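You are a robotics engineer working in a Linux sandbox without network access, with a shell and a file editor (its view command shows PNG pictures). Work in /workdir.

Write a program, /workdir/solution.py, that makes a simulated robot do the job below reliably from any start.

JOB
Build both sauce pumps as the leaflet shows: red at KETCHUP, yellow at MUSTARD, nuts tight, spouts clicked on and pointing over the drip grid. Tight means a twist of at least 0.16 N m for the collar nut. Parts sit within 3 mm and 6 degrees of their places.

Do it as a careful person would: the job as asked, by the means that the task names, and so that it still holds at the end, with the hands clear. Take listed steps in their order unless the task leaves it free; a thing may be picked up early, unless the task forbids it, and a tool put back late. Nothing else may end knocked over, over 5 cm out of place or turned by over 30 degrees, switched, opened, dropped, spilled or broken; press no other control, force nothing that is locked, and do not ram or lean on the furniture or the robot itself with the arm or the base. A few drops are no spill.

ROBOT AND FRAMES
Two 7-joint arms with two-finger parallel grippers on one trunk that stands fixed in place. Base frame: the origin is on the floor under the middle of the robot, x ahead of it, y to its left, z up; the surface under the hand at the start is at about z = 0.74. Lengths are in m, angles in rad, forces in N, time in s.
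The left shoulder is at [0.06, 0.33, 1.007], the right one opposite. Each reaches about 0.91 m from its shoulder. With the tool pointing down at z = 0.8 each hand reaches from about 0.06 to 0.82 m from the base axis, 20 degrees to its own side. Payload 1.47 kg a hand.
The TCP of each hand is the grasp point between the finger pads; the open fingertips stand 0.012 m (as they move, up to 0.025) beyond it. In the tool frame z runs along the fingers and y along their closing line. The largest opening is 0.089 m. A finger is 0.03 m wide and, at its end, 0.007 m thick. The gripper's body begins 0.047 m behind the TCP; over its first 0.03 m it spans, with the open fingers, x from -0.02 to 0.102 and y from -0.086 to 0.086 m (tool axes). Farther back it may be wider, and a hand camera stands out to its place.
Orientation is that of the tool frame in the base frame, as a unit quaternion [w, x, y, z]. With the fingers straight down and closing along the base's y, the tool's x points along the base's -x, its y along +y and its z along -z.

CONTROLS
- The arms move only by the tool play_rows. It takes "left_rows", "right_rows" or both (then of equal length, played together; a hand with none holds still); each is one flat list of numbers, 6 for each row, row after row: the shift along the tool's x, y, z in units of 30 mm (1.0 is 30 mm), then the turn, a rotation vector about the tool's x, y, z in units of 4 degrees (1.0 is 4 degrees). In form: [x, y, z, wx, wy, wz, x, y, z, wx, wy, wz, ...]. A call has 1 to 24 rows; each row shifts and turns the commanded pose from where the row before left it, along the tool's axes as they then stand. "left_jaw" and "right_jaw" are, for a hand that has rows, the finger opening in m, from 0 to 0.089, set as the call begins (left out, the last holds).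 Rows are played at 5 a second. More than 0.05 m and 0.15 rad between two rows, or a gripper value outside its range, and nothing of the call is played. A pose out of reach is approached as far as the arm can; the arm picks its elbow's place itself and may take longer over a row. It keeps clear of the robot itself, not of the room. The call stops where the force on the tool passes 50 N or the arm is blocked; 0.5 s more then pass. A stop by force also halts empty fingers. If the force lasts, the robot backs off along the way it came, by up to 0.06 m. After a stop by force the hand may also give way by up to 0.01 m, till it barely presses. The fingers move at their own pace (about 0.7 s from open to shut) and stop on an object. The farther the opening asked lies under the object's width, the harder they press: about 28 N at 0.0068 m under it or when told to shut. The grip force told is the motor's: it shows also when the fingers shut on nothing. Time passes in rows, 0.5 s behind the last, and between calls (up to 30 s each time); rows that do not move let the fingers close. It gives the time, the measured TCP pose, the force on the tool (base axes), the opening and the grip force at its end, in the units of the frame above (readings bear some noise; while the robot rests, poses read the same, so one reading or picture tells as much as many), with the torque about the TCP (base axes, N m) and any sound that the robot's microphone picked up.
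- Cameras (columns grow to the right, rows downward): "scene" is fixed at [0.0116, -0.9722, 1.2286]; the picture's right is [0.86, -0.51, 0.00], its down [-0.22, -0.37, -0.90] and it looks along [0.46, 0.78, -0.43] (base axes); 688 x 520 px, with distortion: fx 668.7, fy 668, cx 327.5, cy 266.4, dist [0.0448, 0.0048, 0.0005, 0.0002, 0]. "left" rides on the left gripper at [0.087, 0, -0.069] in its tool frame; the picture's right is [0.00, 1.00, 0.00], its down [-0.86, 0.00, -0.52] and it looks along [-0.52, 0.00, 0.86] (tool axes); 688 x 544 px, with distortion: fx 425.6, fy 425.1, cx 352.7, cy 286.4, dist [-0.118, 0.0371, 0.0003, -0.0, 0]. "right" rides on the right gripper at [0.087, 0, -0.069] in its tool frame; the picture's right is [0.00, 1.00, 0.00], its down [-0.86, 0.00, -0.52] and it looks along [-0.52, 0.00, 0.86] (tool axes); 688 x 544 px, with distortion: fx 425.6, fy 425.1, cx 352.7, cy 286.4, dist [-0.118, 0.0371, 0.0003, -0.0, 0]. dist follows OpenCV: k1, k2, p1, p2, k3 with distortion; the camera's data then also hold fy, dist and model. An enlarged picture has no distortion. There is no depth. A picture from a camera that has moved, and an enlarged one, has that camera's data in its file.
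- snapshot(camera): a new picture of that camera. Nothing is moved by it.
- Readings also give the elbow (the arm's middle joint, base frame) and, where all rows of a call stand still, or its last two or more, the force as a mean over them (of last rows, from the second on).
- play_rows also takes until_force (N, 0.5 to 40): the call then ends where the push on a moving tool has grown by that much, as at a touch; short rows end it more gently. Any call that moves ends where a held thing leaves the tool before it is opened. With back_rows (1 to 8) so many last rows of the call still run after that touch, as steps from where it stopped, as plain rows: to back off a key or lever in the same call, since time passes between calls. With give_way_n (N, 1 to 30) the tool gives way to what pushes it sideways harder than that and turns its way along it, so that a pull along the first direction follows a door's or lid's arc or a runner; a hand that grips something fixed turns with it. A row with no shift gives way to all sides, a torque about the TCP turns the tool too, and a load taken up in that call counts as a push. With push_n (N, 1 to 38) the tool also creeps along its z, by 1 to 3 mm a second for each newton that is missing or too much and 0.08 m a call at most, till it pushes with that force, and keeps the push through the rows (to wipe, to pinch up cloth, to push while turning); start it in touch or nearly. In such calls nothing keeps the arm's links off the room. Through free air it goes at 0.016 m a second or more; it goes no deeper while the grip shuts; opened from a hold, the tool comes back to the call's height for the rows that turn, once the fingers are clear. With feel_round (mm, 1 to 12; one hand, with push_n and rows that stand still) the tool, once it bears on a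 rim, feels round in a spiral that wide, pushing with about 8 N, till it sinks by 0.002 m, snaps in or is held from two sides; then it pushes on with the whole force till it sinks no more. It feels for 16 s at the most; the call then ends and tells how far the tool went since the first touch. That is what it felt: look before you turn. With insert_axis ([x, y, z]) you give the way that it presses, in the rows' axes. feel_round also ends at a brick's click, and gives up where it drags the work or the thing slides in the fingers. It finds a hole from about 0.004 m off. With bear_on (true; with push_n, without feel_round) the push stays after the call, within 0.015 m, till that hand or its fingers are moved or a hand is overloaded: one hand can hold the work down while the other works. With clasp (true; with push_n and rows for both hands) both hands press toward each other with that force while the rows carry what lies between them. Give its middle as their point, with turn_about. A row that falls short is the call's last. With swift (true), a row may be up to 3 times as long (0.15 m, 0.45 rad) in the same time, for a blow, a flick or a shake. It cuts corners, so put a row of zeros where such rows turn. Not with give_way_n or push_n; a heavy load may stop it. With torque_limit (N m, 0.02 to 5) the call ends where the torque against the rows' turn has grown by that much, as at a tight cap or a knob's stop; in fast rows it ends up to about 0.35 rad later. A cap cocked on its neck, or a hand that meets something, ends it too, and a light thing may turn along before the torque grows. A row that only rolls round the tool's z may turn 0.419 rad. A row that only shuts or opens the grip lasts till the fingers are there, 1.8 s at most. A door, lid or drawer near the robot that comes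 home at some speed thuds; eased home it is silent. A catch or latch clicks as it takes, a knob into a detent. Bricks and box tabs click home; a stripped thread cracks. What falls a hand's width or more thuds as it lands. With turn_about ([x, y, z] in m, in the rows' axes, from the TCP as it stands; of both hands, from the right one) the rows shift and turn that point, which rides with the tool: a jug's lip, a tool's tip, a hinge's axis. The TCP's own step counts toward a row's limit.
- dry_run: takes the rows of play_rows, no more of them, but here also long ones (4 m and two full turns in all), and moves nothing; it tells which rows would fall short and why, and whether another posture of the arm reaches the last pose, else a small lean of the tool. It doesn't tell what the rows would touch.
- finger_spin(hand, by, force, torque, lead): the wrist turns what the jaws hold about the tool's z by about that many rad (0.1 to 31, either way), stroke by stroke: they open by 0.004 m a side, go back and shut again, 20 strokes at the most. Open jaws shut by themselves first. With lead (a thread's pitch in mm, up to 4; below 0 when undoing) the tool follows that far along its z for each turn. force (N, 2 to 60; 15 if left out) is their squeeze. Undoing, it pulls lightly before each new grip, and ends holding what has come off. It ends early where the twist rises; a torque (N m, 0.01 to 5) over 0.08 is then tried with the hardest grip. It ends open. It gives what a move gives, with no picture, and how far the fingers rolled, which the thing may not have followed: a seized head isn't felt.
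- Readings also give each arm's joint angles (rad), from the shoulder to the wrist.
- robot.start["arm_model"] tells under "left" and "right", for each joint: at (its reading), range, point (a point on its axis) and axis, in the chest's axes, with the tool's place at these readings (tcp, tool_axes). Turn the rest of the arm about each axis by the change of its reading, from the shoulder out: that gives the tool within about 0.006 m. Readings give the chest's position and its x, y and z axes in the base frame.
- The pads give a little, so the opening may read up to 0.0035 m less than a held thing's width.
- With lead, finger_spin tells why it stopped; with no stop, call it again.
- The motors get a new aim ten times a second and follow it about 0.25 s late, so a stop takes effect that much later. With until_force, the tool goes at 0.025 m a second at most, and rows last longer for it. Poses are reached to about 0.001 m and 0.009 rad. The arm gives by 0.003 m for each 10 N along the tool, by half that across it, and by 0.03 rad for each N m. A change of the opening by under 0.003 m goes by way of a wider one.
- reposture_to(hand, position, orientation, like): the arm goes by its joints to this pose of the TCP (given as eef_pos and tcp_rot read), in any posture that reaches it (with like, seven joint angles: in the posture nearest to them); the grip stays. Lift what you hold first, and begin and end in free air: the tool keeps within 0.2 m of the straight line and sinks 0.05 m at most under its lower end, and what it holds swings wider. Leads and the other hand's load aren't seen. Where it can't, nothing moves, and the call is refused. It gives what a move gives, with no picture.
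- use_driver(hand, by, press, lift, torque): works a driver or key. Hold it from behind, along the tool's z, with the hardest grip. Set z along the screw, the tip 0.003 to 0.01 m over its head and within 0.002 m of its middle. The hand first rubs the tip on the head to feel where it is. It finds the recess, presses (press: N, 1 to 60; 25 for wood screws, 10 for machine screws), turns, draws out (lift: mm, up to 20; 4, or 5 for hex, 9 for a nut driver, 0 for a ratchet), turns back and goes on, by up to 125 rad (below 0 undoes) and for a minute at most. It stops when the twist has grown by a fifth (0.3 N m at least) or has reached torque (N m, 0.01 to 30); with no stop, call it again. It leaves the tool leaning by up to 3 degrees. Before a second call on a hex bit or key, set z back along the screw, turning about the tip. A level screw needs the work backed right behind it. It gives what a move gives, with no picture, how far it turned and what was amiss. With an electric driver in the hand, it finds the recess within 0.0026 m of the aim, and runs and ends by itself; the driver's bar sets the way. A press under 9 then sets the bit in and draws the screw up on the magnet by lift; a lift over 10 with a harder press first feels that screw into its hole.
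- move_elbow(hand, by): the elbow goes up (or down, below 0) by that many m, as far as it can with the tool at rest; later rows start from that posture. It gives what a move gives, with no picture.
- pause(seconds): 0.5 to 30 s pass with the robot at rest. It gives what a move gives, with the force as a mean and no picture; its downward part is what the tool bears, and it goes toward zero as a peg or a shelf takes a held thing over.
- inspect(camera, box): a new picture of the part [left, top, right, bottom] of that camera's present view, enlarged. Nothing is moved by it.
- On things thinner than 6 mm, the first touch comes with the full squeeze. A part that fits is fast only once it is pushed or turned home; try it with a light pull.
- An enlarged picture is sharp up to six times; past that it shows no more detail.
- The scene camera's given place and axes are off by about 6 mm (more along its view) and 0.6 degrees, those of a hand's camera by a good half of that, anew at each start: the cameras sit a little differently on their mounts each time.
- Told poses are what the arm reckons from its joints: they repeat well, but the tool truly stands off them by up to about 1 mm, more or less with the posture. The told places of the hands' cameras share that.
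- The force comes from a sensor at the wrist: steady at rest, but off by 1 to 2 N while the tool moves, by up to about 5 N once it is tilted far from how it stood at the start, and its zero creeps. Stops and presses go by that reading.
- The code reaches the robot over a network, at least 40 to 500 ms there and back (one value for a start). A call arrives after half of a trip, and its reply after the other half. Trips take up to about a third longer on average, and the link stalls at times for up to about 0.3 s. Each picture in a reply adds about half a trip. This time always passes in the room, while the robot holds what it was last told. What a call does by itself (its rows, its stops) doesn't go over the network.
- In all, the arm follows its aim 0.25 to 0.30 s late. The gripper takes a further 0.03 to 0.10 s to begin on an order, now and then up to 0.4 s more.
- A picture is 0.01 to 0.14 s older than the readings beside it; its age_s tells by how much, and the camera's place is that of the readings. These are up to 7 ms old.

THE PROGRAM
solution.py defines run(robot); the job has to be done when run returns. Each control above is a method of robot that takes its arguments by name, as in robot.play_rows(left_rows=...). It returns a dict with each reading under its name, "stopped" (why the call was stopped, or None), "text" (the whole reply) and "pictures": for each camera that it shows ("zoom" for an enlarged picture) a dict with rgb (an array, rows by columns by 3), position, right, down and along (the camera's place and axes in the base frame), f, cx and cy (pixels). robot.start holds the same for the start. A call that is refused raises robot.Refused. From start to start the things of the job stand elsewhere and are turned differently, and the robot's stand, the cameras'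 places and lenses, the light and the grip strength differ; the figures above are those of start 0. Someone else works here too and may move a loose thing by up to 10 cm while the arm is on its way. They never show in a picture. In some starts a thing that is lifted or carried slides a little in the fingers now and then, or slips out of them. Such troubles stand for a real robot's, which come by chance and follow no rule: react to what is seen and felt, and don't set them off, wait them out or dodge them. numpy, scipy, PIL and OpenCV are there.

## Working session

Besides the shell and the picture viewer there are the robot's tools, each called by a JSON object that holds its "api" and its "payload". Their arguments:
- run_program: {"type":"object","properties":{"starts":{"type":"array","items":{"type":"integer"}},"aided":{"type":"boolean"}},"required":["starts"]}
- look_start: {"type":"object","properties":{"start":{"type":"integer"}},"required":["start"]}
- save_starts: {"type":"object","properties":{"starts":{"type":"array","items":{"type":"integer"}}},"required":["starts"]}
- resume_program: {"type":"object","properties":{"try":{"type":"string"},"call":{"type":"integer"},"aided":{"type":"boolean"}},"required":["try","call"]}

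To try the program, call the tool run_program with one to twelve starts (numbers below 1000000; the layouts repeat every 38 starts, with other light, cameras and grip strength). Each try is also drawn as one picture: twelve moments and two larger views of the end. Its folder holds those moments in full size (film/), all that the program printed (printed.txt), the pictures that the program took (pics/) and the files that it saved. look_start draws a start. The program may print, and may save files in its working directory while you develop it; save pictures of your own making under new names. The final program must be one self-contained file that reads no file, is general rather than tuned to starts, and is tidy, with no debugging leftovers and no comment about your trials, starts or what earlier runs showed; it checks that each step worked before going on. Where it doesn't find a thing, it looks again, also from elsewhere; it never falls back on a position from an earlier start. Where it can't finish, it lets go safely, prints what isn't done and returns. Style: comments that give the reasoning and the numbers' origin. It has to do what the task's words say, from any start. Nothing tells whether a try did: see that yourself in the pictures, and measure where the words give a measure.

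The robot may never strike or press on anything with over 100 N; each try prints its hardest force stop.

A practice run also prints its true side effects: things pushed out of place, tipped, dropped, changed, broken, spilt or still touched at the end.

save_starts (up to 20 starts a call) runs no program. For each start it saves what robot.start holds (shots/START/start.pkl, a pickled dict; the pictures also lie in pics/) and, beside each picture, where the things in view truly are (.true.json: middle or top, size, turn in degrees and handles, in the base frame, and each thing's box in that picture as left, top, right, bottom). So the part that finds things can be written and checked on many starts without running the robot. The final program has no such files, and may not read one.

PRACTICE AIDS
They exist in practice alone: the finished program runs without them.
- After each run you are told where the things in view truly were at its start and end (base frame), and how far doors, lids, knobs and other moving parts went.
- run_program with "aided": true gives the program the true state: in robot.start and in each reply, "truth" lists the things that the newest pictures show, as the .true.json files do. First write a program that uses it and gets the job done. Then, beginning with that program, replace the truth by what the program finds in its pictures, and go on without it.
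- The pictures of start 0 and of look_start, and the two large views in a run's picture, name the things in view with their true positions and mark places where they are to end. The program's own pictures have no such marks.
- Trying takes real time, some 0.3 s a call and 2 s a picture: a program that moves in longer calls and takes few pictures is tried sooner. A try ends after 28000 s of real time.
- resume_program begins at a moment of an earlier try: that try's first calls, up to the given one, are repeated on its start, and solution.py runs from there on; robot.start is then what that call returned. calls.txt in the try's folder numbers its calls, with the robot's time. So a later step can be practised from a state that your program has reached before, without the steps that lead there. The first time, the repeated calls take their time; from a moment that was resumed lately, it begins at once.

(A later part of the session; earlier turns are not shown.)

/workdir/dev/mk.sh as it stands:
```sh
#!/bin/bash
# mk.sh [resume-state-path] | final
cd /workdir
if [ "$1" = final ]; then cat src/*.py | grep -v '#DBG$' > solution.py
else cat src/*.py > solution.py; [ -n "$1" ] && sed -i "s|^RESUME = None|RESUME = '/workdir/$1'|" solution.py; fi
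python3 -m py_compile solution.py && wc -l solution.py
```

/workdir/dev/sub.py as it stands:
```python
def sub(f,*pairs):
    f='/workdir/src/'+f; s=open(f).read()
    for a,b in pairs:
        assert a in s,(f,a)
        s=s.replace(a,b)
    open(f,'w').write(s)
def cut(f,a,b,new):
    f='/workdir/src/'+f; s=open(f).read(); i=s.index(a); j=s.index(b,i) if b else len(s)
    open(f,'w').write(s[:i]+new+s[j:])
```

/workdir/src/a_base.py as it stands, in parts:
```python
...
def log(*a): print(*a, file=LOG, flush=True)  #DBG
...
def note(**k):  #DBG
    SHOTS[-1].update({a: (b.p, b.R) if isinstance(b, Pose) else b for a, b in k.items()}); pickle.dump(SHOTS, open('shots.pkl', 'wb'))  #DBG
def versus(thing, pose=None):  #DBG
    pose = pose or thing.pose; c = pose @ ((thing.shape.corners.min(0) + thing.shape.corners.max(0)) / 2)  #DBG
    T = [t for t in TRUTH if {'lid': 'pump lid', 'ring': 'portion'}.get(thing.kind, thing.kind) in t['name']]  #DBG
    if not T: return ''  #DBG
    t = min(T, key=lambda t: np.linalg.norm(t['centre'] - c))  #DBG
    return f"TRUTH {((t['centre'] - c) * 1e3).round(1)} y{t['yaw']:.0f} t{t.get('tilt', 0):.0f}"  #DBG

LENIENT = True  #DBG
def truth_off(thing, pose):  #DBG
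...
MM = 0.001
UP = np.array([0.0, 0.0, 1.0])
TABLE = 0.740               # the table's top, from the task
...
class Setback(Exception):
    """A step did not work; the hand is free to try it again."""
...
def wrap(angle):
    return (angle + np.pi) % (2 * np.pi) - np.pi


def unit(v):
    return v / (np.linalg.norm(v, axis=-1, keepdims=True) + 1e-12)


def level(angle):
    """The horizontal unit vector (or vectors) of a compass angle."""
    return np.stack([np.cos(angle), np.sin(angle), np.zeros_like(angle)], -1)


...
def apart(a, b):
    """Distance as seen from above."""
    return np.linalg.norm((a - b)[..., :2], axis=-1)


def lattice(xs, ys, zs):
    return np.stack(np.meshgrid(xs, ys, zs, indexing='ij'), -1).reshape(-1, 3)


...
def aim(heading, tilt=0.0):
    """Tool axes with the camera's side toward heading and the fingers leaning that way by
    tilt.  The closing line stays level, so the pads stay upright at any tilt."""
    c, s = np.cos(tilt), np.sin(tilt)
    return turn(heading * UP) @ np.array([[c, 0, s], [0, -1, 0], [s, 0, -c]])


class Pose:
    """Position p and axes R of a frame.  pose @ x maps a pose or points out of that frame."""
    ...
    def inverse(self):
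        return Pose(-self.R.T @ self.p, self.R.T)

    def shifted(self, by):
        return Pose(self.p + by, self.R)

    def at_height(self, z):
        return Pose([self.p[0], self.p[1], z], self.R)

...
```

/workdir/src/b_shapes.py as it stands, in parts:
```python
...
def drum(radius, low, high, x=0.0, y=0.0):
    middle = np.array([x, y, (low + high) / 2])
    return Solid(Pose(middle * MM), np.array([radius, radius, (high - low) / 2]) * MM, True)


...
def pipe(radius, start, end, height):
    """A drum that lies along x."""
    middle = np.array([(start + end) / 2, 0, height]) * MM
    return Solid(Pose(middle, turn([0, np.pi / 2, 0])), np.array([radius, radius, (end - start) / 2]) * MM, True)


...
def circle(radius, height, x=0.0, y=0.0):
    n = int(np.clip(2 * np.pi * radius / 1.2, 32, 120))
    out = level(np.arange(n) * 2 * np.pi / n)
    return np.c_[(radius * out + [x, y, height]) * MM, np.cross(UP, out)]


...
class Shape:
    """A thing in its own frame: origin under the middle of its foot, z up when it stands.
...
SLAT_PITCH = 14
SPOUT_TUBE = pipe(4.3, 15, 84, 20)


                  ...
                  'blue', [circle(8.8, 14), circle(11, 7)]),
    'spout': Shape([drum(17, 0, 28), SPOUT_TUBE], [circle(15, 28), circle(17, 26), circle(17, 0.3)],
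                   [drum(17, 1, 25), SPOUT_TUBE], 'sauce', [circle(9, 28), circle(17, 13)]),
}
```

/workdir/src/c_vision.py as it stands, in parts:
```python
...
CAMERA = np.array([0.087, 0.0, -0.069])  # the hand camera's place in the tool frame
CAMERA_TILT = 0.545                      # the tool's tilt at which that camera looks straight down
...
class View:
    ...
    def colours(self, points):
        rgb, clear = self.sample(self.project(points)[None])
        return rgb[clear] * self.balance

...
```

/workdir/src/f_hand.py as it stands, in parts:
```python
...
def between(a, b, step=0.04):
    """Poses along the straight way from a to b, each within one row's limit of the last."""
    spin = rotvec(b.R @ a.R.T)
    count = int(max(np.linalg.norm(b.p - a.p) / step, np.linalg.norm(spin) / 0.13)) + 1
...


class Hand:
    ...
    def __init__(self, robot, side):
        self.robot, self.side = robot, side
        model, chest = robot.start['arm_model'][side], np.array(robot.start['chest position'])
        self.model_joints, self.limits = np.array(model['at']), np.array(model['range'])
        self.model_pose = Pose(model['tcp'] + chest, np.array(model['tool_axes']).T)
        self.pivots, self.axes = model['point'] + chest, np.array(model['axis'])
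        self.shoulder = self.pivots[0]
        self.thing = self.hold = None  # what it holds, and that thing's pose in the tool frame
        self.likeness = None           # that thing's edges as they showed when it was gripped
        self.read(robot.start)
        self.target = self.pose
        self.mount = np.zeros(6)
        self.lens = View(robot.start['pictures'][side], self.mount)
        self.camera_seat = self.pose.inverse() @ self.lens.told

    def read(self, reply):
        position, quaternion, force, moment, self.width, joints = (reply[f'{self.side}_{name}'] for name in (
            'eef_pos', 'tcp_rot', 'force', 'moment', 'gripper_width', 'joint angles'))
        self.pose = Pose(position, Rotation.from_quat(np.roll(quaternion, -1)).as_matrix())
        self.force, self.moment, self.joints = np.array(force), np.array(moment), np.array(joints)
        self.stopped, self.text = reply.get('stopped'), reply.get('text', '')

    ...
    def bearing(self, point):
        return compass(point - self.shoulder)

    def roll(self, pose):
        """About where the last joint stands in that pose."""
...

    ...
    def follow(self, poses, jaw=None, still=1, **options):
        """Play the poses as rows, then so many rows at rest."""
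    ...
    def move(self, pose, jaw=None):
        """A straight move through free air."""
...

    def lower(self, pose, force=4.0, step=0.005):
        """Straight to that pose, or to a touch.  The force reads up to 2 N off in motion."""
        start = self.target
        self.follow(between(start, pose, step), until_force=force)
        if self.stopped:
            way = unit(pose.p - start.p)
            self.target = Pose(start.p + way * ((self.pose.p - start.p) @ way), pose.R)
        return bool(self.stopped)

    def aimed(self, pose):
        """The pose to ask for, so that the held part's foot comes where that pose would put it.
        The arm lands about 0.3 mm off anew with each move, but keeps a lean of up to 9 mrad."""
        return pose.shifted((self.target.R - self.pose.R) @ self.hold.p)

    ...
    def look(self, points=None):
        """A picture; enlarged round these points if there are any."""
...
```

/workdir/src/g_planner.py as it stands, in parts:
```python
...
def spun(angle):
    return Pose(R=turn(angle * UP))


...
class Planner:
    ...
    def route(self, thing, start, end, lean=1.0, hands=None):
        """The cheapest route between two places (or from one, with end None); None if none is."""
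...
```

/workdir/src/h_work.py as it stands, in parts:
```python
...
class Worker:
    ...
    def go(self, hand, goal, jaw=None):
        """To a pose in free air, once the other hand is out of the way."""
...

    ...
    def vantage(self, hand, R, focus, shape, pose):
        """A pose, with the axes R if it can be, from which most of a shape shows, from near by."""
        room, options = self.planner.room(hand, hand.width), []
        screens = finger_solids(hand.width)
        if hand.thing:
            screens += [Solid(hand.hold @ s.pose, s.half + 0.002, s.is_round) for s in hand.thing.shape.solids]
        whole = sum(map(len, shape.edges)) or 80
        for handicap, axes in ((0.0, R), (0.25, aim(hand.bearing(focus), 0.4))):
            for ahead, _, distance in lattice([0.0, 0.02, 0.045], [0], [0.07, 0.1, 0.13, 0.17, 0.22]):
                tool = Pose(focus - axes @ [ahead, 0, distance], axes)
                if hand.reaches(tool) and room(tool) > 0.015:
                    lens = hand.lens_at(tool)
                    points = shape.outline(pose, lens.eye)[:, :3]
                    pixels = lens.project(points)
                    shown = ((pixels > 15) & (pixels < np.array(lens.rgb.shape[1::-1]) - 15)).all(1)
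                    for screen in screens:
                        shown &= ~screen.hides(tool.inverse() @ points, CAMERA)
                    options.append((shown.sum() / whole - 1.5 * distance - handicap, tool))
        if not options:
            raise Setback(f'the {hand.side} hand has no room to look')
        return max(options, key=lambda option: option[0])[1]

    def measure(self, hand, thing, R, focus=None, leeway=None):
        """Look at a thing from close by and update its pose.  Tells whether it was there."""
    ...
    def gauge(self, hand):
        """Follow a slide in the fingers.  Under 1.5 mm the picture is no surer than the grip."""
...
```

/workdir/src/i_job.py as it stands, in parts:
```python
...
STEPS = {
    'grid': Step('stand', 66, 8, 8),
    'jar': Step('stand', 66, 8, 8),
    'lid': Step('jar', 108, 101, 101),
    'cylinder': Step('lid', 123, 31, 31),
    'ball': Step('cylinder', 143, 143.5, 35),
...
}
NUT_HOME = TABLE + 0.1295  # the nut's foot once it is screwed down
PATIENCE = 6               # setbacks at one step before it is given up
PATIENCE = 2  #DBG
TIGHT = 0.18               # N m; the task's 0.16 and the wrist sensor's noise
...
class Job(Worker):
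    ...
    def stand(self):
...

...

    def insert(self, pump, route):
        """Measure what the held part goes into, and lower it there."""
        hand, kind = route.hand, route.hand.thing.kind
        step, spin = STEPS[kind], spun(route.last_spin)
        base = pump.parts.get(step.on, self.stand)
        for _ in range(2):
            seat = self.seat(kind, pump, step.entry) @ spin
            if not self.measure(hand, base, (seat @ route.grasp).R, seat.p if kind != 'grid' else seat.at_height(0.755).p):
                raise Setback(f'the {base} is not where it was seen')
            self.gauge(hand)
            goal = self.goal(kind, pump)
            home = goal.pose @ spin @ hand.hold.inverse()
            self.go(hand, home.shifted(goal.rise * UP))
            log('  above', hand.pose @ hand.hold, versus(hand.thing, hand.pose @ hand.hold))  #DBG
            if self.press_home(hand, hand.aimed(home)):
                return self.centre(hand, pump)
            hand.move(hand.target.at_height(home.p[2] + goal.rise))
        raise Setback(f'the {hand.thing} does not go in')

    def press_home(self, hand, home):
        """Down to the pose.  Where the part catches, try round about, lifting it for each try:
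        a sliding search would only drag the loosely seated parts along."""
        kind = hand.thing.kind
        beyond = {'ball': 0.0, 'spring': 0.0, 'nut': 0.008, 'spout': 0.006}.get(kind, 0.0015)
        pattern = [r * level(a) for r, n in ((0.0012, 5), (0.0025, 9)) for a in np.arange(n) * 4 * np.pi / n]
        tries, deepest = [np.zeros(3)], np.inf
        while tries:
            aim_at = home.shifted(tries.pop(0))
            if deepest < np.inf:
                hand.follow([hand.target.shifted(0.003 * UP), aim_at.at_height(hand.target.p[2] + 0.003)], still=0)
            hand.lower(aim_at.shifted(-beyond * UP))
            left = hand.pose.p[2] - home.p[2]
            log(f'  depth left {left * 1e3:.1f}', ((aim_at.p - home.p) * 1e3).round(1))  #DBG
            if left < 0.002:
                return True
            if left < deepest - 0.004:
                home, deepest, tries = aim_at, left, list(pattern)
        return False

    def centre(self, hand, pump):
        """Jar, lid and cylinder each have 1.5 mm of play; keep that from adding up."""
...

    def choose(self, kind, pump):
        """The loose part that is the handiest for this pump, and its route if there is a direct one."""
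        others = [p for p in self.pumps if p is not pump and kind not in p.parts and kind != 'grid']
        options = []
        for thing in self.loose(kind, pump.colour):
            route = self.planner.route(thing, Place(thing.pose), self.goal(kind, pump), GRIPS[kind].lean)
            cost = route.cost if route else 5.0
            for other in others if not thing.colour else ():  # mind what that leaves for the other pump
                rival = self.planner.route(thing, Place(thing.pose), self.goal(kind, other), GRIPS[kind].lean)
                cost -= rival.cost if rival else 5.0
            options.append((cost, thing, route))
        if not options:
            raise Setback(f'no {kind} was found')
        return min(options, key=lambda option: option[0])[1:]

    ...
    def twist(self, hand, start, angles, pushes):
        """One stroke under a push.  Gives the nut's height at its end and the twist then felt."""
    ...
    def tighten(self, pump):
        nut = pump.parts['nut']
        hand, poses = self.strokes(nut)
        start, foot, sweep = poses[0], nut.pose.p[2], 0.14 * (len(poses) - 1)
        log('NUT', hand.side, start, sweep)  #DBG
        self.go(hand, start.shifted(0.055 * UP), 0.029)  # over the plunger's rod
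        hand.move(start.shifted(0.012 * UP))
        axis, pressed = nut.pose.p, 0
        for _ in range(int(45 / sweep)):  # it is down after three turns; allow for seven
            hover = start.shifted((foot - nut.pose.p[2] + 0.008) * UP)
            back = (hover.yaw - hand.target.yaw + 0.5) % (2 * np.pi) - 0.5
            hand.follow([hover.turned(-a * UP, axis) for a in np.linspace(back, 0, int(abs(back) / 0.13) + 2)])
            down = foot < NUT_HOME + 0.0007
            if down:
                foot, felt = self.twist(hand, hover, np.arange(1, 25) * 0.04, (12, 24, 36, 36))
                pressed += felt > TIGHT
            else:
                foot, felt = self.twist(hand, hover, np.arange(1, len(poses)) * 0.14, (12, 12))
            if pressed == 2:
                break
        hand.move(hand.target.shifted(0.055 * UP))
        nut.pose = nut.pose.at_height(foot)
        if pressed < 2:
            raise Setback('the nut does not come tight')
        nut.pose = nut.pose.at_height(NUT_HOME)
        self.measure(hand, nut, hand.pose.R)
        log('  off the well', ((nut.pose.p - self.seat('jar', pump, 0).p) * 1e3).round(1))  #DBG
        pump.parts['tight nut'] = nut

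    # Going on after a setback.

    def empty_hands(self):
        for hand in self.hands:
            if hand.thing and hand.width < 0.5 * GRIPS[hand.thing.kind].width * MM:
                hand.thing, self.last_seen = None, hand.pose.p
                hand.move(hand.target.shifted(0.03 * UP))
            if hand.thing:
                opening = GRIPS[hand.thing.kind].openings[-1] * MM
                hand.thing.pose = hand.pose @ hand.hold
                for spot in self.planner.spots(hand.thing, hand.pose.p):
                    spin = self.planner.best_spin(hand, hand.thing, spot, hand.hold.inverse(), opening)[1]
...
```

```bash
cd /workdir && cat > dev/e1.py <<'EOF'
exec(open('dev/sub.py').read())
sub('a_base.py',("LENIENT = True  #DBG","LENIENT = False  #DBG"))
sub('b_shapes.py',("SPOUT_TUBE = pipe(4.3, 15, 84, 20)\n",""),
("""    'spout': Shape([drum(17, 0, 28), SPOUT_TUBE], [circle(15, 28), circle(17, 26), circle(17, 0.3)],
                   [drum(17, 1, 25), SPOUT_TUBE], 'sauce', [circle(9, 28), circle(17, 13)]),""",
"""    'spout': Shape([drum(16.9, 0, 29.8), pipe(4.65, 15, 84, 20.25)], [circle(15, 30), circle(17, 28), circle(17, 0.3)],
                   [drum(17, 1, 27), pipe(4.65, 18, 78, 20.25)], 'sauce', [circle(9, 30), circle(17, 13)]),"""))
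cut('f_hand.py',"    def lower(self","    def aimed(",'''    def lower(self, pose, force=4.0, gently=0.0):
        """Straight to that pose, or to a touch.  The force reads up to 2 N off in motion.  The arm
        stops 0.3 s late, so it covers the first stretch, gently, at only 5 mm a second."""
        start, way = self.target, unit(pose.p - self.target.p)
        slow = np.arange(0.001, min(gently, np.linalg.norm(pose.p - start.p)), 0.001)
        poses = [start] + [start.shifted(s * way) for s in slow]
        self.follow(poses[1:] + between(poses[-1], pose, 0.005), until_force=force)
        if self.stopped:
            self.target = Pose(start.p + way * ((self.pose.p - start.p) @ way), pose.R)
        return bool(self.stopped)

''')
sub('f_hand.py',("        self.read(robot.start)\n","        self.clicked = False           # whether a snap has been heard\n        self.read(robot.start)\n"),
("        self.stopped, self.text = reply.get('stopped'), reply.get('text', '')","        self.stopped = reply.get('stopped')\n        self.clicked |= 'heard: snap' in reply.get('text', '')"))
sub('h_work.py',("for ahead, _, distance in lattice([0.0, 0.02, 0.045], [0], [0.07, 0.1, 0.13, 0.17, 0.22]):\n                tool = Pose(focus - axes @ [ahead, 0, distance], axes)",
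"for ahead, aside, distance in lattice([0.0, 0.02, 0.045], [0, -0.03, 0.03], [0.07, 0.1, 0.13, 0.17, 0.22]):\n                tool = Pose(focus - axes @ [ahead, aside, distance], axes)"),
("- 1.5 * distance - handicap, tool","- 1.5 * distance - 5 * abs(aside) - handicap, tool"))
cut('i_job.py',"    def insert(self","    def choose(",'''    def insert(self, pump, route):
        """Measure what the held part goes into, and lower it there."""
        hand, kind = route.hand, route.hand.thing.kind
        step, spin = STEPS[kind], spun(route.last_spin)
        base = pump.parts.get(step.on, self.stand)
        for count in (7, 18, 18) if hand.likeness else (18,):  # a part that can't be gauged is better gripped anew
            seat = self.seat(kind, pump, step.entry) @ spin
            if not self.measure(hand, base, (seat @ route.grasp).R, seat.p if kind != 'grid' else seat.at_height(0.755).p):
                raise Setback(f'the {base} is not where it was seen')
            self.gauge(hand)
            goal = self.goal(kind, pump)
            home = goal.pose @ spin @ hand.hold.inverse()
            self.go(hand, home.shifted(goal.rise * UP))
            log('  above', hand.pose @ hand.hold, versus(hand.thing, hand.pose @ hand.hold))  #DBG
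            hand.clicked = False
            if self.press_home(hand, hand.aimed(home), PECKS[:count]):
                for force in (10.0, 20.0) if kind == 'spout' else ():
                    if not hand.clicked:
                        hand.lower(hand.target.shifted(-0.01 * UP), force, 0.01)
                return self.centre(hand, pump)
            hand.move(hand.target.at_height(home.p[2] + goal.rise))
        raise Setback(f'the {hand.thing} does not go in')

    def press_home(self, hand, home, pattern):
        """Down to the pose.  Where the part catches, try round about, lifting it clear for each
        try: a sliding search would only drag the loosely seated parts along."""
        beyond = {'ball': 0.0, 'spring': 0.0, 'nut': 0.008, 'spout': 0.006}.get(hand.thing.kind, 0.0015)
        tries, deepest = [np.zeros(3)], np.inf
        while tries:
            aim_at = home.shifted(tries.pop(0))
            if deepest < np.inf:
                clear = hand.target.p[2] + 0.007  # the cylinder's nose goes 4 mm in before it catches
                hand.follow([hand.target.at_height(clear), aim_at.at_height(clear)], still=0)
            hand.lower(aim_at.shifted(-beyond * UP), 3.0, 0.032 if deepest == np.inf else 0.014)
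            left = hand.pose.p[2] - home.p[2]
            log(f'  depth left {left * 1e3:.1f}', ((aim_at.p - home.p) * 1e3).round(1))  #DBG
            if left < 0.002:
                return True
            if left < deepest - 0.005:
                home, deepest, tries = aim_at, left, list(pattern)
        return False

    def centre(self, hand, pump):
        """Jar, lid and cylinder each have 1.5 mm of play; keep that from adding up."""
        off = (self.seat('jar', pump, 0).p - (hand.pose @ hand.hold).p) * [1, 1, 0]
        if hand.thing.kind not in ('grid', 'ball', 'spring') and np.linalg.norm(off) > 0.001:
            hand.lower(hand.target.shifted(off), 3.0, 0.005)

    def look_into(self, hand, pump):
        """What lies in a pump's cylinder.  From above, the ball is a plain disc with a glint over
        twice as bright as the floor round it; the spring, mirrored in that disc, mottles it."""
        mouth = self.seat('ball', pump, STEPS['ball'].entry)
        R = aim(hand.bearing(mouth.p), CAMERA_TILT)
        self.go(hand, Pose(mouth.p + 0.17 * UP - R @ CAMERA, R))
        view = hand.look(mouth.p + lattice([-0.02, 0.02], [-0.02, 0.02], [0]))
        ball = self.seat('ball', pump, STEPS['ball'].rest + 8).p
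        core, disc, floor = (view.colours(ball + np.kron(np.linspace(*radii, 12)[:, None], level(np.arange(90) * np.pi / 45)) * MM).mean(1)
                             for radii in ((0, 3), (3.5, 6), (9.8, 10.8)))
        glint, mottling = np.percentile(core, 99) / np.median(floor), np.ptp(np.percentile(disc, [10, 90])) / np.median(disc)
        log(f'  bore c{view.number} glint {glint:.2f} disc {np.median(disc) / np.median(floor):.2f} mottling {mottling:.2f}'); note(kind='bore', pose=mouth, what='bore')  #DBG
        return [] if glint < 1.5 else ['ball'] if mottling < 0.22 else ['ball', 'spring']

    def check_seat(self, hand, thing, pump):
        """Whether a picture, from here or from another side, shows the part where it belongs."""
        seat = self.seat(thing.kind, pump, STEPS[thing.kind].rest)
        if thing.kind in ('ball', 'spring'):
            thing.pose = seat
            return thing.kind in self.look_into(hand, pump)
        for R in (hand.pose.R, aim(hand.bearing(seat.p) - np.copysign(1.0, -hand.roll(hand.pose)), 0.2)):
            thing.pose = seat
            seen = self.measure(hand, thing, R)
            log('  seat', seen, ((thing.pose.p - seat.p) * 1e3).round(1), 'well', ((thing.pose.p - self.seat('jar', pump, 0).p) * 1e3)[:2].round(1), round(np.degrees(wrap(thing.pose.yaw - seat.yaw)), 1))  #DBG
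            if seen and apart(thing.pose.p, seat.p) < 0.005 and abs(wrap(thing.pose.yaw - seat.yaw)) < 0.07:
                if thing.kind == 'cylinder': pump.parts['cylinder'] = thing; self.look_into(hand, pump); del pump.parts['cylinder']  #DBG
                return True
        return False

''')
sub('i_job.py',("""NUT_HOME = TABLE + 0.1295  # the nut's foot once it is screwed down
""","""# A part slips into its seat from about 0.9 mm off; these aims cover all up to 3 mm.
PECKS = [r * level(a) for r, n in ((0.0012, 7), (0.0025, 11)) for a in np.arange(n) * 6 * np.pi / n]
NUT_HOME = TABLE + 0.1295  # the nut's foot once it is screwed down
NUT_PITCH = 0.002
"""),
("""        axis, pressed = nut.pose.p, 0
""","""        axis, before, down, pressed = nut.pose.p, np.inf, False, 0
"""),
("""            down = foot < NUT_HOME + 0.0007
""",""),
("""                foot, felt = self.twist(hand, hover, np.arange(1, len(poses)) * 0.14, (12, 12))
""","""                foot, felt = self.twist(hand, hover, np.arange(1, len(poses)) * 0.14, (12, 12))
                stalled = before - foot < 0.5 * NUT_PITCH * sweep / (2 * np.pi)
                before, down = foot, foot < NUT_HOME + 0.003 * stalled
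"""),
("""        self.measure(hand, nut, hand.pose.R)
        log('  off the well', ((nut.pose.p - self.seat('jar', pump, 0).p) * 1e3).round(1))  #DBG
        pump.parts['tight nut'] = nut
""","""        pump.parts['tight nut'] = nut
        self.follow_stand(hand)
        self.measure(hand, nut, hand.pose.R)
        log('  off the well', ((nut.pose.p - self.seat('jar', pump, 0).p) * 1e3).round(1))  #DBG

    def follow_stand(self, hand):
        \"\"\"The stand stands loose, and all that is built goes where it goes.\"\"\"
        before, recess = self.stand.pose, self.seat('grid', self.pumps[0], 15).p
        if self.measure(hand, self.stand, aim(hand.bearing(recess), 0.4), recess):
            for thing in self.bench.things:
                if thing.pump:
                    thing.pose = self.stand.pose @ before.inverse() @ thing.pose
"""),
("PATIENCE = 2  #DBG","PATIENCE = 3  #DBG"))
EOF
python3 dev/e1.py && dev/mk.sh runs/027_start1/state253.pkl; ls runs/027_start1 runs/027_start2 runs/027_start11 | tr '\n' ' '; sed -n 250,256p runs/027_start1/calls.txt | cut -c1-150
```

```text
1836 solution.py
runs/027_start1: calls.txt film film.png log.txt pics printed.txt shots.pkl solution.py start.pkl state112.pkl state169.pkl state197.pkl state224.pkl state253.pkl state329.pkl state365.pkl state388.pkl state410.pkl state432.pkl state457.pkl state486.pkl state517.pkl state544.pkl state644.pkl state672.pkl state753.pkl state78.pkl state786.pkl state815.pkl state844.pkl  runs/027_start11: calls.txt film film.png log.txt pics printed.txt shots.pkl solution.py start.pkl state106.pkl state136.pkl state167.pkl state199.pkl state236.pkl state272.pkl state313.pkl state335.pkl state357.pkl state381.pkl state496.pkl state528.pkl state559.pkl state587.pkl state78.pkl  runs/027_start2: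 calls.txt film film.png log.txt pics printed.txt shots.pkl solution.py start.pkl state107.pkl state136.pkl state165.pkl state192.pkl state220.pkl state290.pkl state321.pkl state343.pkl state365.pkl state388.pkl state412.pkl state442.pkl state473.pkl state499.pkl state600.pkl state629.pkl state729.pkl state760.pkl state78.pkl state790.pkl state820.pkl 250 435.5 s play_rows
251 436.9 s pause
252 437.2 s inspect
253 438.7 s pause
254 444.9 s reposture_to
255 447.4 s reposture_to
256 448.9 s pause
```

```bash
cd /workdir && dev/mk.sh
```

```text
1836 solution.py
```

{"api": "run_program", "payload": {"starts": [11,4,6,7], "aided": true}}

```text
start 11: the program ran to its end; ended at 1374 s after 839 calls; force stops 0; side effects: none; picture: runs/028_start11/film.png
truly, at the start (base frame, m): sauce pump stand middle [0.589, -0.201, 0.773], turned -88.0 degrees; drip grid middle [0.448, -0.485, 0.753], turned -90.0 degrees; red sauce jar middle [0.696, 0.149, 0.794], turned -92.0 degrees; pump lid middle [0.692, 0.029, 0.755], turned -92.0 degrees; pump cylinder middle [0.634, 0.273, 0.796], turned -101.0 degrees; valve ball middle [0.429, -0.113, 0.748], turned -28.0 degrees; return spring middle [0.72, -0.086, 0.767], turned 100.0 degrees; red-tipped plunger middle [0.6, 0.119, 0.794], turned -92.0 degrees; portion ring middle [0.441, -0.165, 0.747], turned 141.0 degrees; yellow sauce jar middle [0.675, -0.545, 0.794], turned -90.0 degrees; pump lid middle [0.675, -0.425, 0.755], turned -90.0 degrees; pump cylinder middle [0.455, -0.674, 0.796], turned -57.0 degrees; valve ball middle [0.528, -0.561, 0.752], turned -133.0 degrees; return spring middle [0.393, -0.305, 0.767], turned 66.0 degrees; yellow-tipped plunger middle [0.58, -0.512, 0.794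], turned -90.0 degrees; portion ring middle [0.538, -0.66, 0.747], turned -150.0 degrees
truly, at the end (base frame, m): sauce pump stand middle [0.589, -0.201, 0.773], turned -88.0 degrees; drip grid middle [0.529, -0.204, 0.757], turned -88.0 degrees; red sauce jar middle [0.618, -0.14, 0.798], turned -51.0 degrees; pump lid middle [0.617, -0.141, 0.852], turned -112.0 degrees; pump cylinder middle [0.618, -0.141, 0.827], turned 70.0 degrees; red-tipped plunger middle [0.618, -0.141, 0.882], turned 95.0 degrees; portion ring middle [0.618, -0.141, 0.895], turned 128.0 degrees; yellow sauce jar middle [0.622, -0.259, 0.798], turned -64.0 degrees; pump lid middle [0.622, -0.259, 0.852], turned -79.0 degrees; pump cylinder middle [0.623, -0.26, 0.827], turned 101.0 degrees; yellow-tipped plunger middle [0.623, -0.26, 0.882], turned 38.0 degrees; portion ring middle [0.623, -0.26, 0.895], turned -102.0 degrees; collar nut middle [0.623, -0.26, 0.879], turned 58.0 degrees; red spout middle [0.583, -0.142, 0.935], turned -88.0 degrees; collar nut middle [0.618, -0.141, 0.879], turned 2.0 degrees; yellow spout middle [0.587, -0.262, 0.935], turned -88.0 degrees
grid of the red pump: the grid is not where it was seen
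nut of the yellow pump: the nut is not where it was seen
Both pumps are built.

start 4: the program ran to its end; ended at 2000 s after 1056 calls; force stops 0; side effects: none; picture: runs/028_start4/film.png
truly, at the start (base frame, m): sauce pump stand middle [0.65, -0.159, 0.773], turned -90.0 degrees; drip grid middle [0.498, -0.435, 0.753], turned -90.0 degrees; red sauce jar middle [0.725, 0.215, 0.794], turned -90.0 degrees; pump lid middle [0.725, 0.095, 0.755], turned -90.0 degrees; pump cylinder middle [0.611, 0.358, 0.796], turned -81.0 degrees; valve ball middle [0.791, -0.026, 0.748], turned 66.0 degrees; return spring middle [0.499, -0.066, 0.767], turned -38.0 degrees; red-tipped plunger middle [0.63, 0.182, 0.794], turned -90.0 degrees; portion ring middle [0.826, 0.022, 0.747], turned -133.0 degrees; yellow sauce jar middle [0.725, -0.495, 0.794], turned -90.0 degrees; pump lid middle [0.725, -0.375, 0.755], turned -90.0 degrees; pump cylinder middle [0.448, -0.232, 0.796], turned -119.0 degrees; valve ball middle [0.575, -0.465, 0.752], turned 130.0 degrees; return spring middle [0.822, -0.5, 0.767], turned -95.0 degrees; yellow-tipped plunger middle [0.63, -0.462, 0.794], turned -90.0 degrees; portion ring middle [0.718, -0.641, 0.747], turned 127.0 degrees
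truly, at the end (base frame, m): sauce pump stand middle [0.65, -0.159, 0.773], turned -90.0 degrees; drip grid middle [0.591, -0.16, 0.757], turned -90.0 degrees; red sauce jar middle [0.681, -0.098, 0.798], turned -141.0 degrees; pump lid middle [0.68, -0.098, 0.852], turned -112.0 degrees; pump cylinder middle [0.68, -0.099, 0.827], turned 160.0 degrees; valve ball middle [0.681, -0.219, 0.783], turned -83.0 degrees; red-tipped plunger middle [0.68, -0.099, 0.882], turned 148.0 degrees; portion ring middle [0.68, -0.099, 0.895], turned -163.0 degrees; yellow sauce jar middle [0.681, -0.219, 0.798], turned -22.0 degrees; pump lid middle [0.681, -0.218, 0.852], turned -80.0 degrees; pump cylinder middle [0.681, -0.219, 0.827], turned 147.0 degrees; yellow-tipped plunger middle [0.681, -0.218, 0.882], turned -156.0 degrees; portion ring middle [0.681, -0.218, 0.895], turned 174.0 degrees; collar nut middle [0.68, -0.099, 0.879], turned 157.0 degrees; red spout middle [0.644, -0.099, 0.935], turned -90.0 degrees; collar nut middle [0.681, -0.219, 0.879], turned 70.0 degrees
cylinder of the red pump: the cylinder does not go in
Both pumps are built.

start 6: the program ran to its end; ended at 463 s after 270 calls; force stops 0; side effects: none; picture: runs/028_start6/film.png
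truly, at the start (base frame, m): sauce pump stand middle [0.585, -0.177, 0.773], turned -90.0 degrees; drip grid middle [0.473, -0.466, 0.753], turned -91.0 degrees; red sauce jar middle [0.675, 0.165, 0.794], turned -90.0 degrees; pump lid middle [0.675, 0.045, 0.755], turned -90.0 degrees; pump cylinder middle [0.674, 0.314, 0.796], turned 18.0 degrees; valve ball middle [0.758, 0.137, 0.748], turned 53.0 degrees; return spring middle [0.767, -0.149, 0.767], turned 109.0 degrees; red-tipped plunger middle [0.58, 0.132, 0.794], turned -90.0 degrees; portion ring middle [0.409, -0.084, 0.747], turned -7.0 degrees; yellow sauce jar middle [0.712, -0.515, 0.794], turned 94.0 degrees; pump lid middle [0.716, -0.398, 0.755], turned -173.0 degrees; pump cylinder middle [0.603, -0.554, 0.8], turned -91.0 degrees; valve ball middle [0.388, -0.52, 0.748], turned -3.0 degrees; return spring middle [0.711, -0.141, 0.767], turned 62.0 degrees; yellow-tipped plunger middle [0.605, -0.496, 0.794], turned -91.0 degrees; portion ring middle [0.388, -0.383, 0.747], turned -169.0 degrees
truly, at the end (base frame, m): sauce pump stand middle [0.585, -0.177, 0.773], turned -90.0 degrees; drip grid middle [0.525, -0.177, 0.757], turned -89.0 degrees; red sauce jar middle [0.675, 0.165, 0.794], turned -90.0 degrees; pump lid middle [0.675, 0.045, 0.755], turned -90.0 degrees; pump cylinder middle [0.674, 0.314, 0.796], turned 18.0 degrees; valve ball middle [0.758, 0.137, 0.748], turned 53.0 degrees; return spring middle [0.767, -0.149, 0.767], turned 109.0 degrees; red-tipped plunger middle [0.58, 0.132, 0.794], turned -90.0 degrees; portion ring middle [0.409, -0.084, 0.747], turned -7.0 degrees; yellow sauce jar middle [0.712, -0.515, 0.794], turned 94.0 degrees; pump lid middle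 [0.716, -0.398, 0.755], turned -173.0 degrees; pump cylinder middle [0.603, -0.554, 0.8], turned -91.0 degrees; valve ball middle [0.388, -0.52, 0.748], turned -3.0 degrees; return spring middle [0.711, -0.141, 0.767], turned 62.0 degrees; yellow-tipped plunger middle [0.605, -0.496, 0.794], turned -91.0 degrees; portion ring middle [0.388, -0.383, 0.747], turned -169.0 degrees
grid of the red pump: the grid slipped out of the fingers
grid of the red pump: no grid was found
grid of the red pump: no grid was found
Not done: gave up on the grid of the red pump.

start 7: the program ran to its end; ended at 1515 s after 866 calls; force stops 0; side effects: none; picture: runs/028_start7/film.png
truly, at the start (base frame, m): sauce pump stand middle [0.561, -0.004, 0.773], turned -99.0 degrees; drip grid middle [0.443, -0.296, 0.753], turned -90.0 degrees; red sauce jar middle [0.651, 0.351, 0.794], turned -88.0 degrees; pump lid middle [0.655, 0.231, 0.755], turned -88.0 degrees; pump cylinder middle [0.462, 0.232, 0.8], turned 54.0 degrees; valve ball middle [0.537, 0.466, 0.748], turned 120.0 degrees; return spring middle [0.594, 0.545, 0.767], turned 50.0 degrees; red-tipped plunger middle [0.557, 0.315, 0.794], turned -88.0 degrees; portion ring middle [0.4, 0.185, 0.751], turned -17.0 degrees; yellow sauce jar middle [0.67, -0.358, 0.794], turned -90.0 degrees; pump lid middle [0.67, -0.238, 0.755], turned -90.0 degrees; pump cylinder middle [0.779, -0.257, 0.796], turned -176.0 degrees; valve ball middle [0.561, -0.18, 0.752], turned 133.0 degrees; return spring middle [0.704, -0.085, 0.767], turned -23.0 degrees; yellow-tipped plunger middle [0.575, -0.324, 0.794], turned -90.0 degrees; portion ring middle [0.615, -0.524, 0.747], turned -64.0 degrees
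truly, at the end (base frame, m): sauce pump stand middle [0.561, -0.004, 0.773], turned -99.0 degrees; drip grid middle [0.503, 0.005, 0.757], turned -99.0 degrees; red sauce jar middle [0.601, 0.049, 0.798], turned -119.0 degrees; pump lid middle [0.601, 0.05, 0.852], turned -105.0 degrees; pump cylinder middle [0.601, 0.051, 0.827], turned -52.0 degrees; red-tipped plunger middle [0.601, 0.051, 0.882], turned 153.0 degrees; yellow sauce jar middle [0.583, -0.068, 0.798], turned -59.0 degrees; pump lid middle [0.582, -0.067, 0.852], turned -104.0 degrees; pump cylinder middle [0.583, -0.067, 0.827], turned 108.0 degrees; yellow-tipped plunger middle [0.583, -0.067, 0.882], turned -166.0 degrees; portion ring middle [0.583, -0.067, 0.895], turned -27.0 degrees; red spout middle [0.566, 0.057, 0.935], turned -99.0 degrees; collar nut middle [0.583, -0.067, 0.879], turned -106.0 degrees; yellow spout middle [0.547, -0.062, 0.935], turned -99.0 degrees
ring of the red pump: the fingers met something at the ring
ring of the red pump: the fingers met something at the ring
Both pumps are built.
```

```bash
cd /workdir; ls runs | tail -5; for s in 11 4 6 7; do echo == $s; grep -n 'SETBACK\|END\|bore\|off the well\|REFUSED' runs/028_start$s/log.txt | cut -c1-120; done
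```

```text
027_start2
028_start11
028_start4
028_start6
028_start7
== 11
78:SETBACK the grid is not where it was seen
248:  bore c287 glint 0.89 disc 0.91 mottling 1.21
286:  bore c328 glint 0.97 disc 0.86 mottling 0.60
304:  bore c348 glint 8.73 disc 3.30 mottling 0.09
325:  bore c371 glint 7.87 disc 2.70 mottling 0.09
346:  bore c394 glint 3.42 disc 1.14 mottling 0.44
367:  bore c417 glint 3.49 disc 1.12 mottling 0.43
530:  off the well [  0.2  -1.7 129.5]
535:SETBACK the nut is not where it was seen
658:  off the well [  1.6   1.7 129.5]
759:END [['grid', 'jar', 'lid', 'cylinder', 'ball', 'spring', 'plunger', 'nut', 'tight nut', 'ring', 'spout'], ['jar', '
== 4
468:SETBACK the cylinder does not go in
533:  bore c507 glint 0.94 disc 0.81 mottling 1.10
558:  bore c539 glint 0.92 disc 0.77 mottling 1.04
578:  bore c561 glint 8.67 disc 3.23 mottling 0.07
597:  bore c582 glint 6.26 disc 2.35 mottling 0.08
626:  bore c611 glint 3.12 disc 1.19 mottling 0.51
647:  bore c634 glint 3.37 disc 1.19 mottling 0.56
819:  off the well [  2.2  -0.3 129.5]
939:  off the well [  2.2  -0.8 129.5]
1045:END [['grid', 'jar', 'lid', 'cylinder', 'ball', 'spring', 'plunger', 'nut', 'tight nut', 'ring', 'spout'], ['jar', 
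== 6
112:SETBACK the grid slipped out of the fingers
170:SETBACK no grid was found
171:SETBACK no grid was found
173:END [[], []] cpu 103
== 7
217:  bore c255 glint 0.98 disc 0.88 mottling 1.22
266:  bore c305 glint 0.92 disc 0.84 mottling 0.97
286:  bore c327 glint 7.26 disc 2.65 mottling 0.10
307:  bore c350 glint 6.19 disc 2.02 mottling 0.05
333:  bore c377 glint 3.42 disc 1.10 mottling 0.36
355:  bore c401 glint 3.71 disc 1.11 mottling 0.41
530:  off the well [  1.2  -1.9 129.5]
650:  off the well [  1.6   0.9 129.5]
659:SETBACK the fingers met something at the ring
669:SETBACK the fingers met something at the ring
682:REFUSED reposture_to it found no way there; nothing moved
791:END [['grid', 'jar', 'lid', 'cylinder', 'ball', 'spring', 'plunger', 'nut', 'tight nut', 'ring', 'spout'], ['jar', '
```

```bash
cd /workdir && grep -A22 'STEP grid' runs/028_start11/log.txt | cut -c1-200; echo; grep -A32 'STEP grid' runs/028_start6/log.txt | cut -c1-200
```

```text
STEP grid red c78 cpu 49 wall 171
ROUTE grid [449.0 -485.7 744.0 y90.2 t0.0] right [0.0 0.0 33.9 y90.0 t0.0] cost 0.22 opening 0.035
    c79 143.4 l repo  [269.8 579.7 1129.6 y51.8 t0.3] w88.8 f [0.  0.1 0. ] mz0.01 q3=-0.0 q7=0.0
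    c80 145.4 r repo  [448.8 -485.2 829.2 y0.3 t0.1] w88.8 f [ 0.  -0.2  0.2] mz0.01 q3=0.1 q7=-0.4
  measure grid c82 share 0.41 dark [450.4 -485.7 744.0 y89.9 t0.0] moved [ 1.4  0.  -0. ] TRUTH [-2.4  0.7  1. ] y-90 t0
SETBACK the grid is not where it was seen
    c84 149.8 r play rows=6 [502.7 -436.8 936.1 y-13.5 t31.4] w88.8 f [ 0.  -0.1  0. ] mz0.00 q3=0.1 q7=-0.1
    c87 152.8 r repo  [351.7 -382.9 945.3 y-10.4 t20.3] w88.8 f [-0.4 -0.2  0. ] mz0.00 q3=0.0 q7=0.0
    c90 155.8 r play rows=5 [307.2 -492.5 945.4 y-33.4 t19.8] w88.8 f [ 0.4 -0.3  0. ] mz-0.01 q3=-0.1 q7=0.1
    c93 158.9 r repo  [454.6 -557.6 935.7 y-30.2 t31.0] w88.8 f [-0.2 -0.2  0.4] mz0.02 q3=-0.0 q7=0.0
   grid 0.87/0.65 0.76/0.59 0.43/0.27
found grid [449.0 -485.3 744.0 y90.1 t0.0] TRUTH [-1.   0.3  1. ] y-90 t0
ROUTE grid [449.0 -485.3 744.0 y90.1 t0.0] right [0.0 0.0 33.9 y90.0 t0.0] cost 0.22 opening 0.035
    c96 163.6 r play rows=7 [448.6 -485.4 830.3 y0.1 t0.2] w88.8 f [-0.4  0.2  0.3] mz0.01 q3=-0.0 q7=-0.4
  measure grid c98 share 0.49 dark [449.5 -485.6 744.0 y90.6 t0.0] moved [ 0.6 -0.2 -0. ] TRUTH [-1.5  0.6  1. ] y-90 t0
    c100 167.2 r play rows=2 jaw=0.035 [449.7 -485.9 795.0 y0.6 t0.3] w34.7 f [-0.1 -0.3 -0.5] mz0.01 q3=-0.0 q7=-0.4
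    c101 168.9 r play rows=5 force=4.0 [449.5 -485.3 778.1 y0.6 t0.3] w34.7 f [ 0.1 -0.3  1.3] mz0.00 q3=-0.0 q7=-0.4
    c102 170.9 r play rows=4 jaw=0.0 [449.4 -485.2 778.3 y0.6 t0.2] w32.0 f [-0.2 -0.2  1. ] mz0.03 q3=-0.0 q7=-0.4
  held grid c104 share 0.68/0.64 foot [ 0.2  0.6 -0. ] grip [-0.   0.6 -0. ] turn [0.1 0.9 0.1] fit TRUTH [-1.6  0.9  1. ] y-90 t0 dead TRUTH [-1.5  0.3  1. ] y-90 t0
    c106 174.7 r play rows=2 [449.5 -485.2 812.8 y0.5 t0.1] w32.0 f [ 0.   0.3 -0.6] mz0.01 q3=-0.0 q7=-0.4
    c107 176.1 r play rows=2 [449.2 -485.4 837.6 y0.6 t0.1] w32.0 f [-0.5  0.2 -1.1] mz0.01 q3=-0.0 q7=-0.4
    c108 178.5 r repo  [509.9 -205.4 885.4 y2.1 t0.1] w32.0 f [-0.7 -0.2 -1. ] mz0.01 q3=0.1 q7=0.2
  measure stand c110 share 0.93 any [589.3 -201.2 740.0 y-87.9 t0.0] moved [-0.2  0.   0. ] TRUTH [-0.3  0.2  0.2] y-88 t0

STEP grid red c78 cpu 88 wall 229
ROUTE grid [475.0 -467.0 744.0 y88.8 t0.0] right [0.0 0.0 33.9 y90.0 t0.0] cost 0.22 opening 0.035
    c79 167.7 l repo  [270.4 580.0 1129.9 y51.6 t0.1] w88.8 f [0.  0.4 0.1] mz-0.01 q3=-0.0 q7=0.0
    c80 170.1 r repo  [475.3 -466.6 830.2 y-1.3 t0.2] w88.8 f [ 0.3 -0.5  0.5] mz0.01 q3=0.1 q7=-0.3
  measure grid c82 share 0.47 dark [476.5 -463.8 744.0 y88.7 t0.0] moved [ 1.5  3.1 -0. ] TRUTH [-3.5 -2.2  1. ] y-91 t0
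    c84 174.9 r play rows=2 jaw=0.035 [476.7 -463.7 794.9 y-1.3 t0.2] w34.7 f [ 0.4 -0.1  0.2] mz0.01 q3=0.1 q7=-0.3
    c85 176.9 r play rows=5 force=4.0 [476.7 -464.0 778.0 y-1.3 t0.2] w34.7 f [ 0.2 -0.2  0.6] mz0.01 q3=-0.0 q7=-0.3
    c86 178.8 r play rows=4 jaw=0.0 [476.5 -463.9 778.0 y-1.3 t0.2] w32.0 f [ 0.1 -0.1  0.7] mz0.01 q3=-0.0 q7=-0.3
  held grid c88 share 0.47/0.70 foot [-2.8  0.   3.7] grip [-2.9  0.   3.7] turn [-0.1  0.5 -0.1] fit TRUTH [-0.6 -0.1  4.7] y-91 t0 dead TRUTH [-3.5 -0.   1. ] y-91 t0
    c90 183.8 r play rows=2 [475.9 -463.7 813.2 y-1.3 t0.1] w32.0 f [ 0.1 -0.2 -0.4] mz0.00 q3=-0.0 q7=-0.3
    c91 185.8 r play rows=3 [476.5 -463.8 862.9 y-1.3 t0.1] w32.0 f [ 0.  -0.3 -0.3] mz0.00 q3=-0.0 q7=-0.3
    c92 187.6 r repo  [506.7 -176.9 884.8 y0.5 t0.2] w32.0 f [ 0.2 -0.6 -0.6] mz0.01 q3=0.0 q7=0.3
  measure stand c94 share 0.57 any [585.8 -178.1 740.0 y-89.3 t0.0] moved [-0.3 -1.6 -0. ] TRUTH [-0.8  1.1  0.2] y-90 t0
  held grid c97 share 0.93/0.93 foot [0.1 0.  0. ] grip [0.1 0.  0. ] turn [-0.  -0.  -0.2] fit TRUTH [-2.8 -0.1  1.4] y-89 t0 dead TRUTH [-2.7 -0.1  1.4] y-89 t0
    c99 196.2 r play rows=2 [525.5 -179.5 853.6 y0.5 t0.2] w32.0 f [-0.2 -0.3 -0.6] mz0.00 q3=0.0 q7=0.3
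  above [525.6 -179.6 819.6 y-89.5 t0.2] TRUTH [-2.6 -0.4  1.4] y-89 t0
    c100 202.0 r play rows=24 force=3.0 [526.1 -179.0 830.1 y0.5 t0.2] w32.0 f [ 0.  -0.4 -0.3] mz0.01 q3=0.0 q7=0.3
    c101 206.1 r play rows=17 force=3.0 [526.4 -179.3 789.9 y0.5 t0.2] w32.0 f [ 0.  -0.2  0.8] mz-0.01 q3=0.0 q7=0.3 stopped in row 16 (right hand): the force on the tool changed by as much as was as
  depth left 7.9 [0. 0. 0.]
    c102 207.4 r play rows=2 [526.7 -178.8 797.1 y0.5 t0.2] w32.0 f [ 0.  -0.3 -0.5] mz0.00 q3=0.0 q7=0.3
    c103 210.0 r play rows=15 force=3.0 [527.1 -179.3 789.8 y0.5 t0.3] w32.0 f [ 1.3 -0.4 -0.7] mz-0.06 q3=0.0 q7=0.3 stopped in row 9 (right hand): the force on the tool changed by as much as was ask
  depth left 7.8 [1.2 0.  0. ]
    c104 211.4 r play rows=2 [524.7 -178.5 796.5 y0.5 t0.2] w32.0 f [ 0.1 -0.6 -0.6] mz0.00 q3=0.0 q7=0.3
    c105 214.0 r play rows=15 force=3.0 [525.1 -178.8 789.8 y0.5 t0.2] w32.0 f [ 0.4 -0.3  0. ] mz-0.01 q3=0.0 q7=0.3 stopped in row 8 (right hand): the force on the tool changed by as much as was ask
  depth left 7.8 [-1.1  0.5  0. ]
    c106 215.3 r play rows=2 [526.9 -179.6 796.4 y0.5 t0.2] w32.0 f [-0.1 -0.4 -0.6] mz0.00 q3=0.0 q7=0.3
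    c107 218.0 r play rows=15 force=3.0 [526.6 -180.0 790.0 y0.5 t0.2] w32.0 f [-0.1 -0.4  0.9] mz0.01 q3=0.0 q7=0.3 stopped in row 9 (right hand): the force on the tool changed by as much as was aske
  depth left 8.0 [ 0.7 -0.9  0. ]
    c108 219.4 r play rows=2 [526.0 -177.6 796.8 y0.5 t0.2] w32.0 f [ 0.2 -0.6 -0.7] mz0.00 q3=0.0 q7=0.3
    c109 222.0 r play rows=15 force=3.0 [525.7 -178.2 789.9 y0.5 t0.2] w32.0 f [ 0.3 -0.2  0.2] mz-0.02 q3=0.0 q7=0.3 stopped in row 9 (right hand): the force on the tool changed by as much as was ask
  depth left 7.9 [-0.3  1.2  0. ]
    c110 223.4 r play rows=2 [526.3 -179.9 796.5 y0.5 t0.2] w32.0 f [ 0.1 -0.5 -0.6] mz0.01 q3=0.0 q7=0.3
    c111 226.2 r play rows=15 force=3.0 [526.2 -180.1 789.8 y0.5 t0.2] w32.0 f [ 0.1 -0.2  0.8] mz0.02 q3=0.0 q7=0.3 stopped in row 10 (right hand): the force on the tool changed by as much as was ask
```

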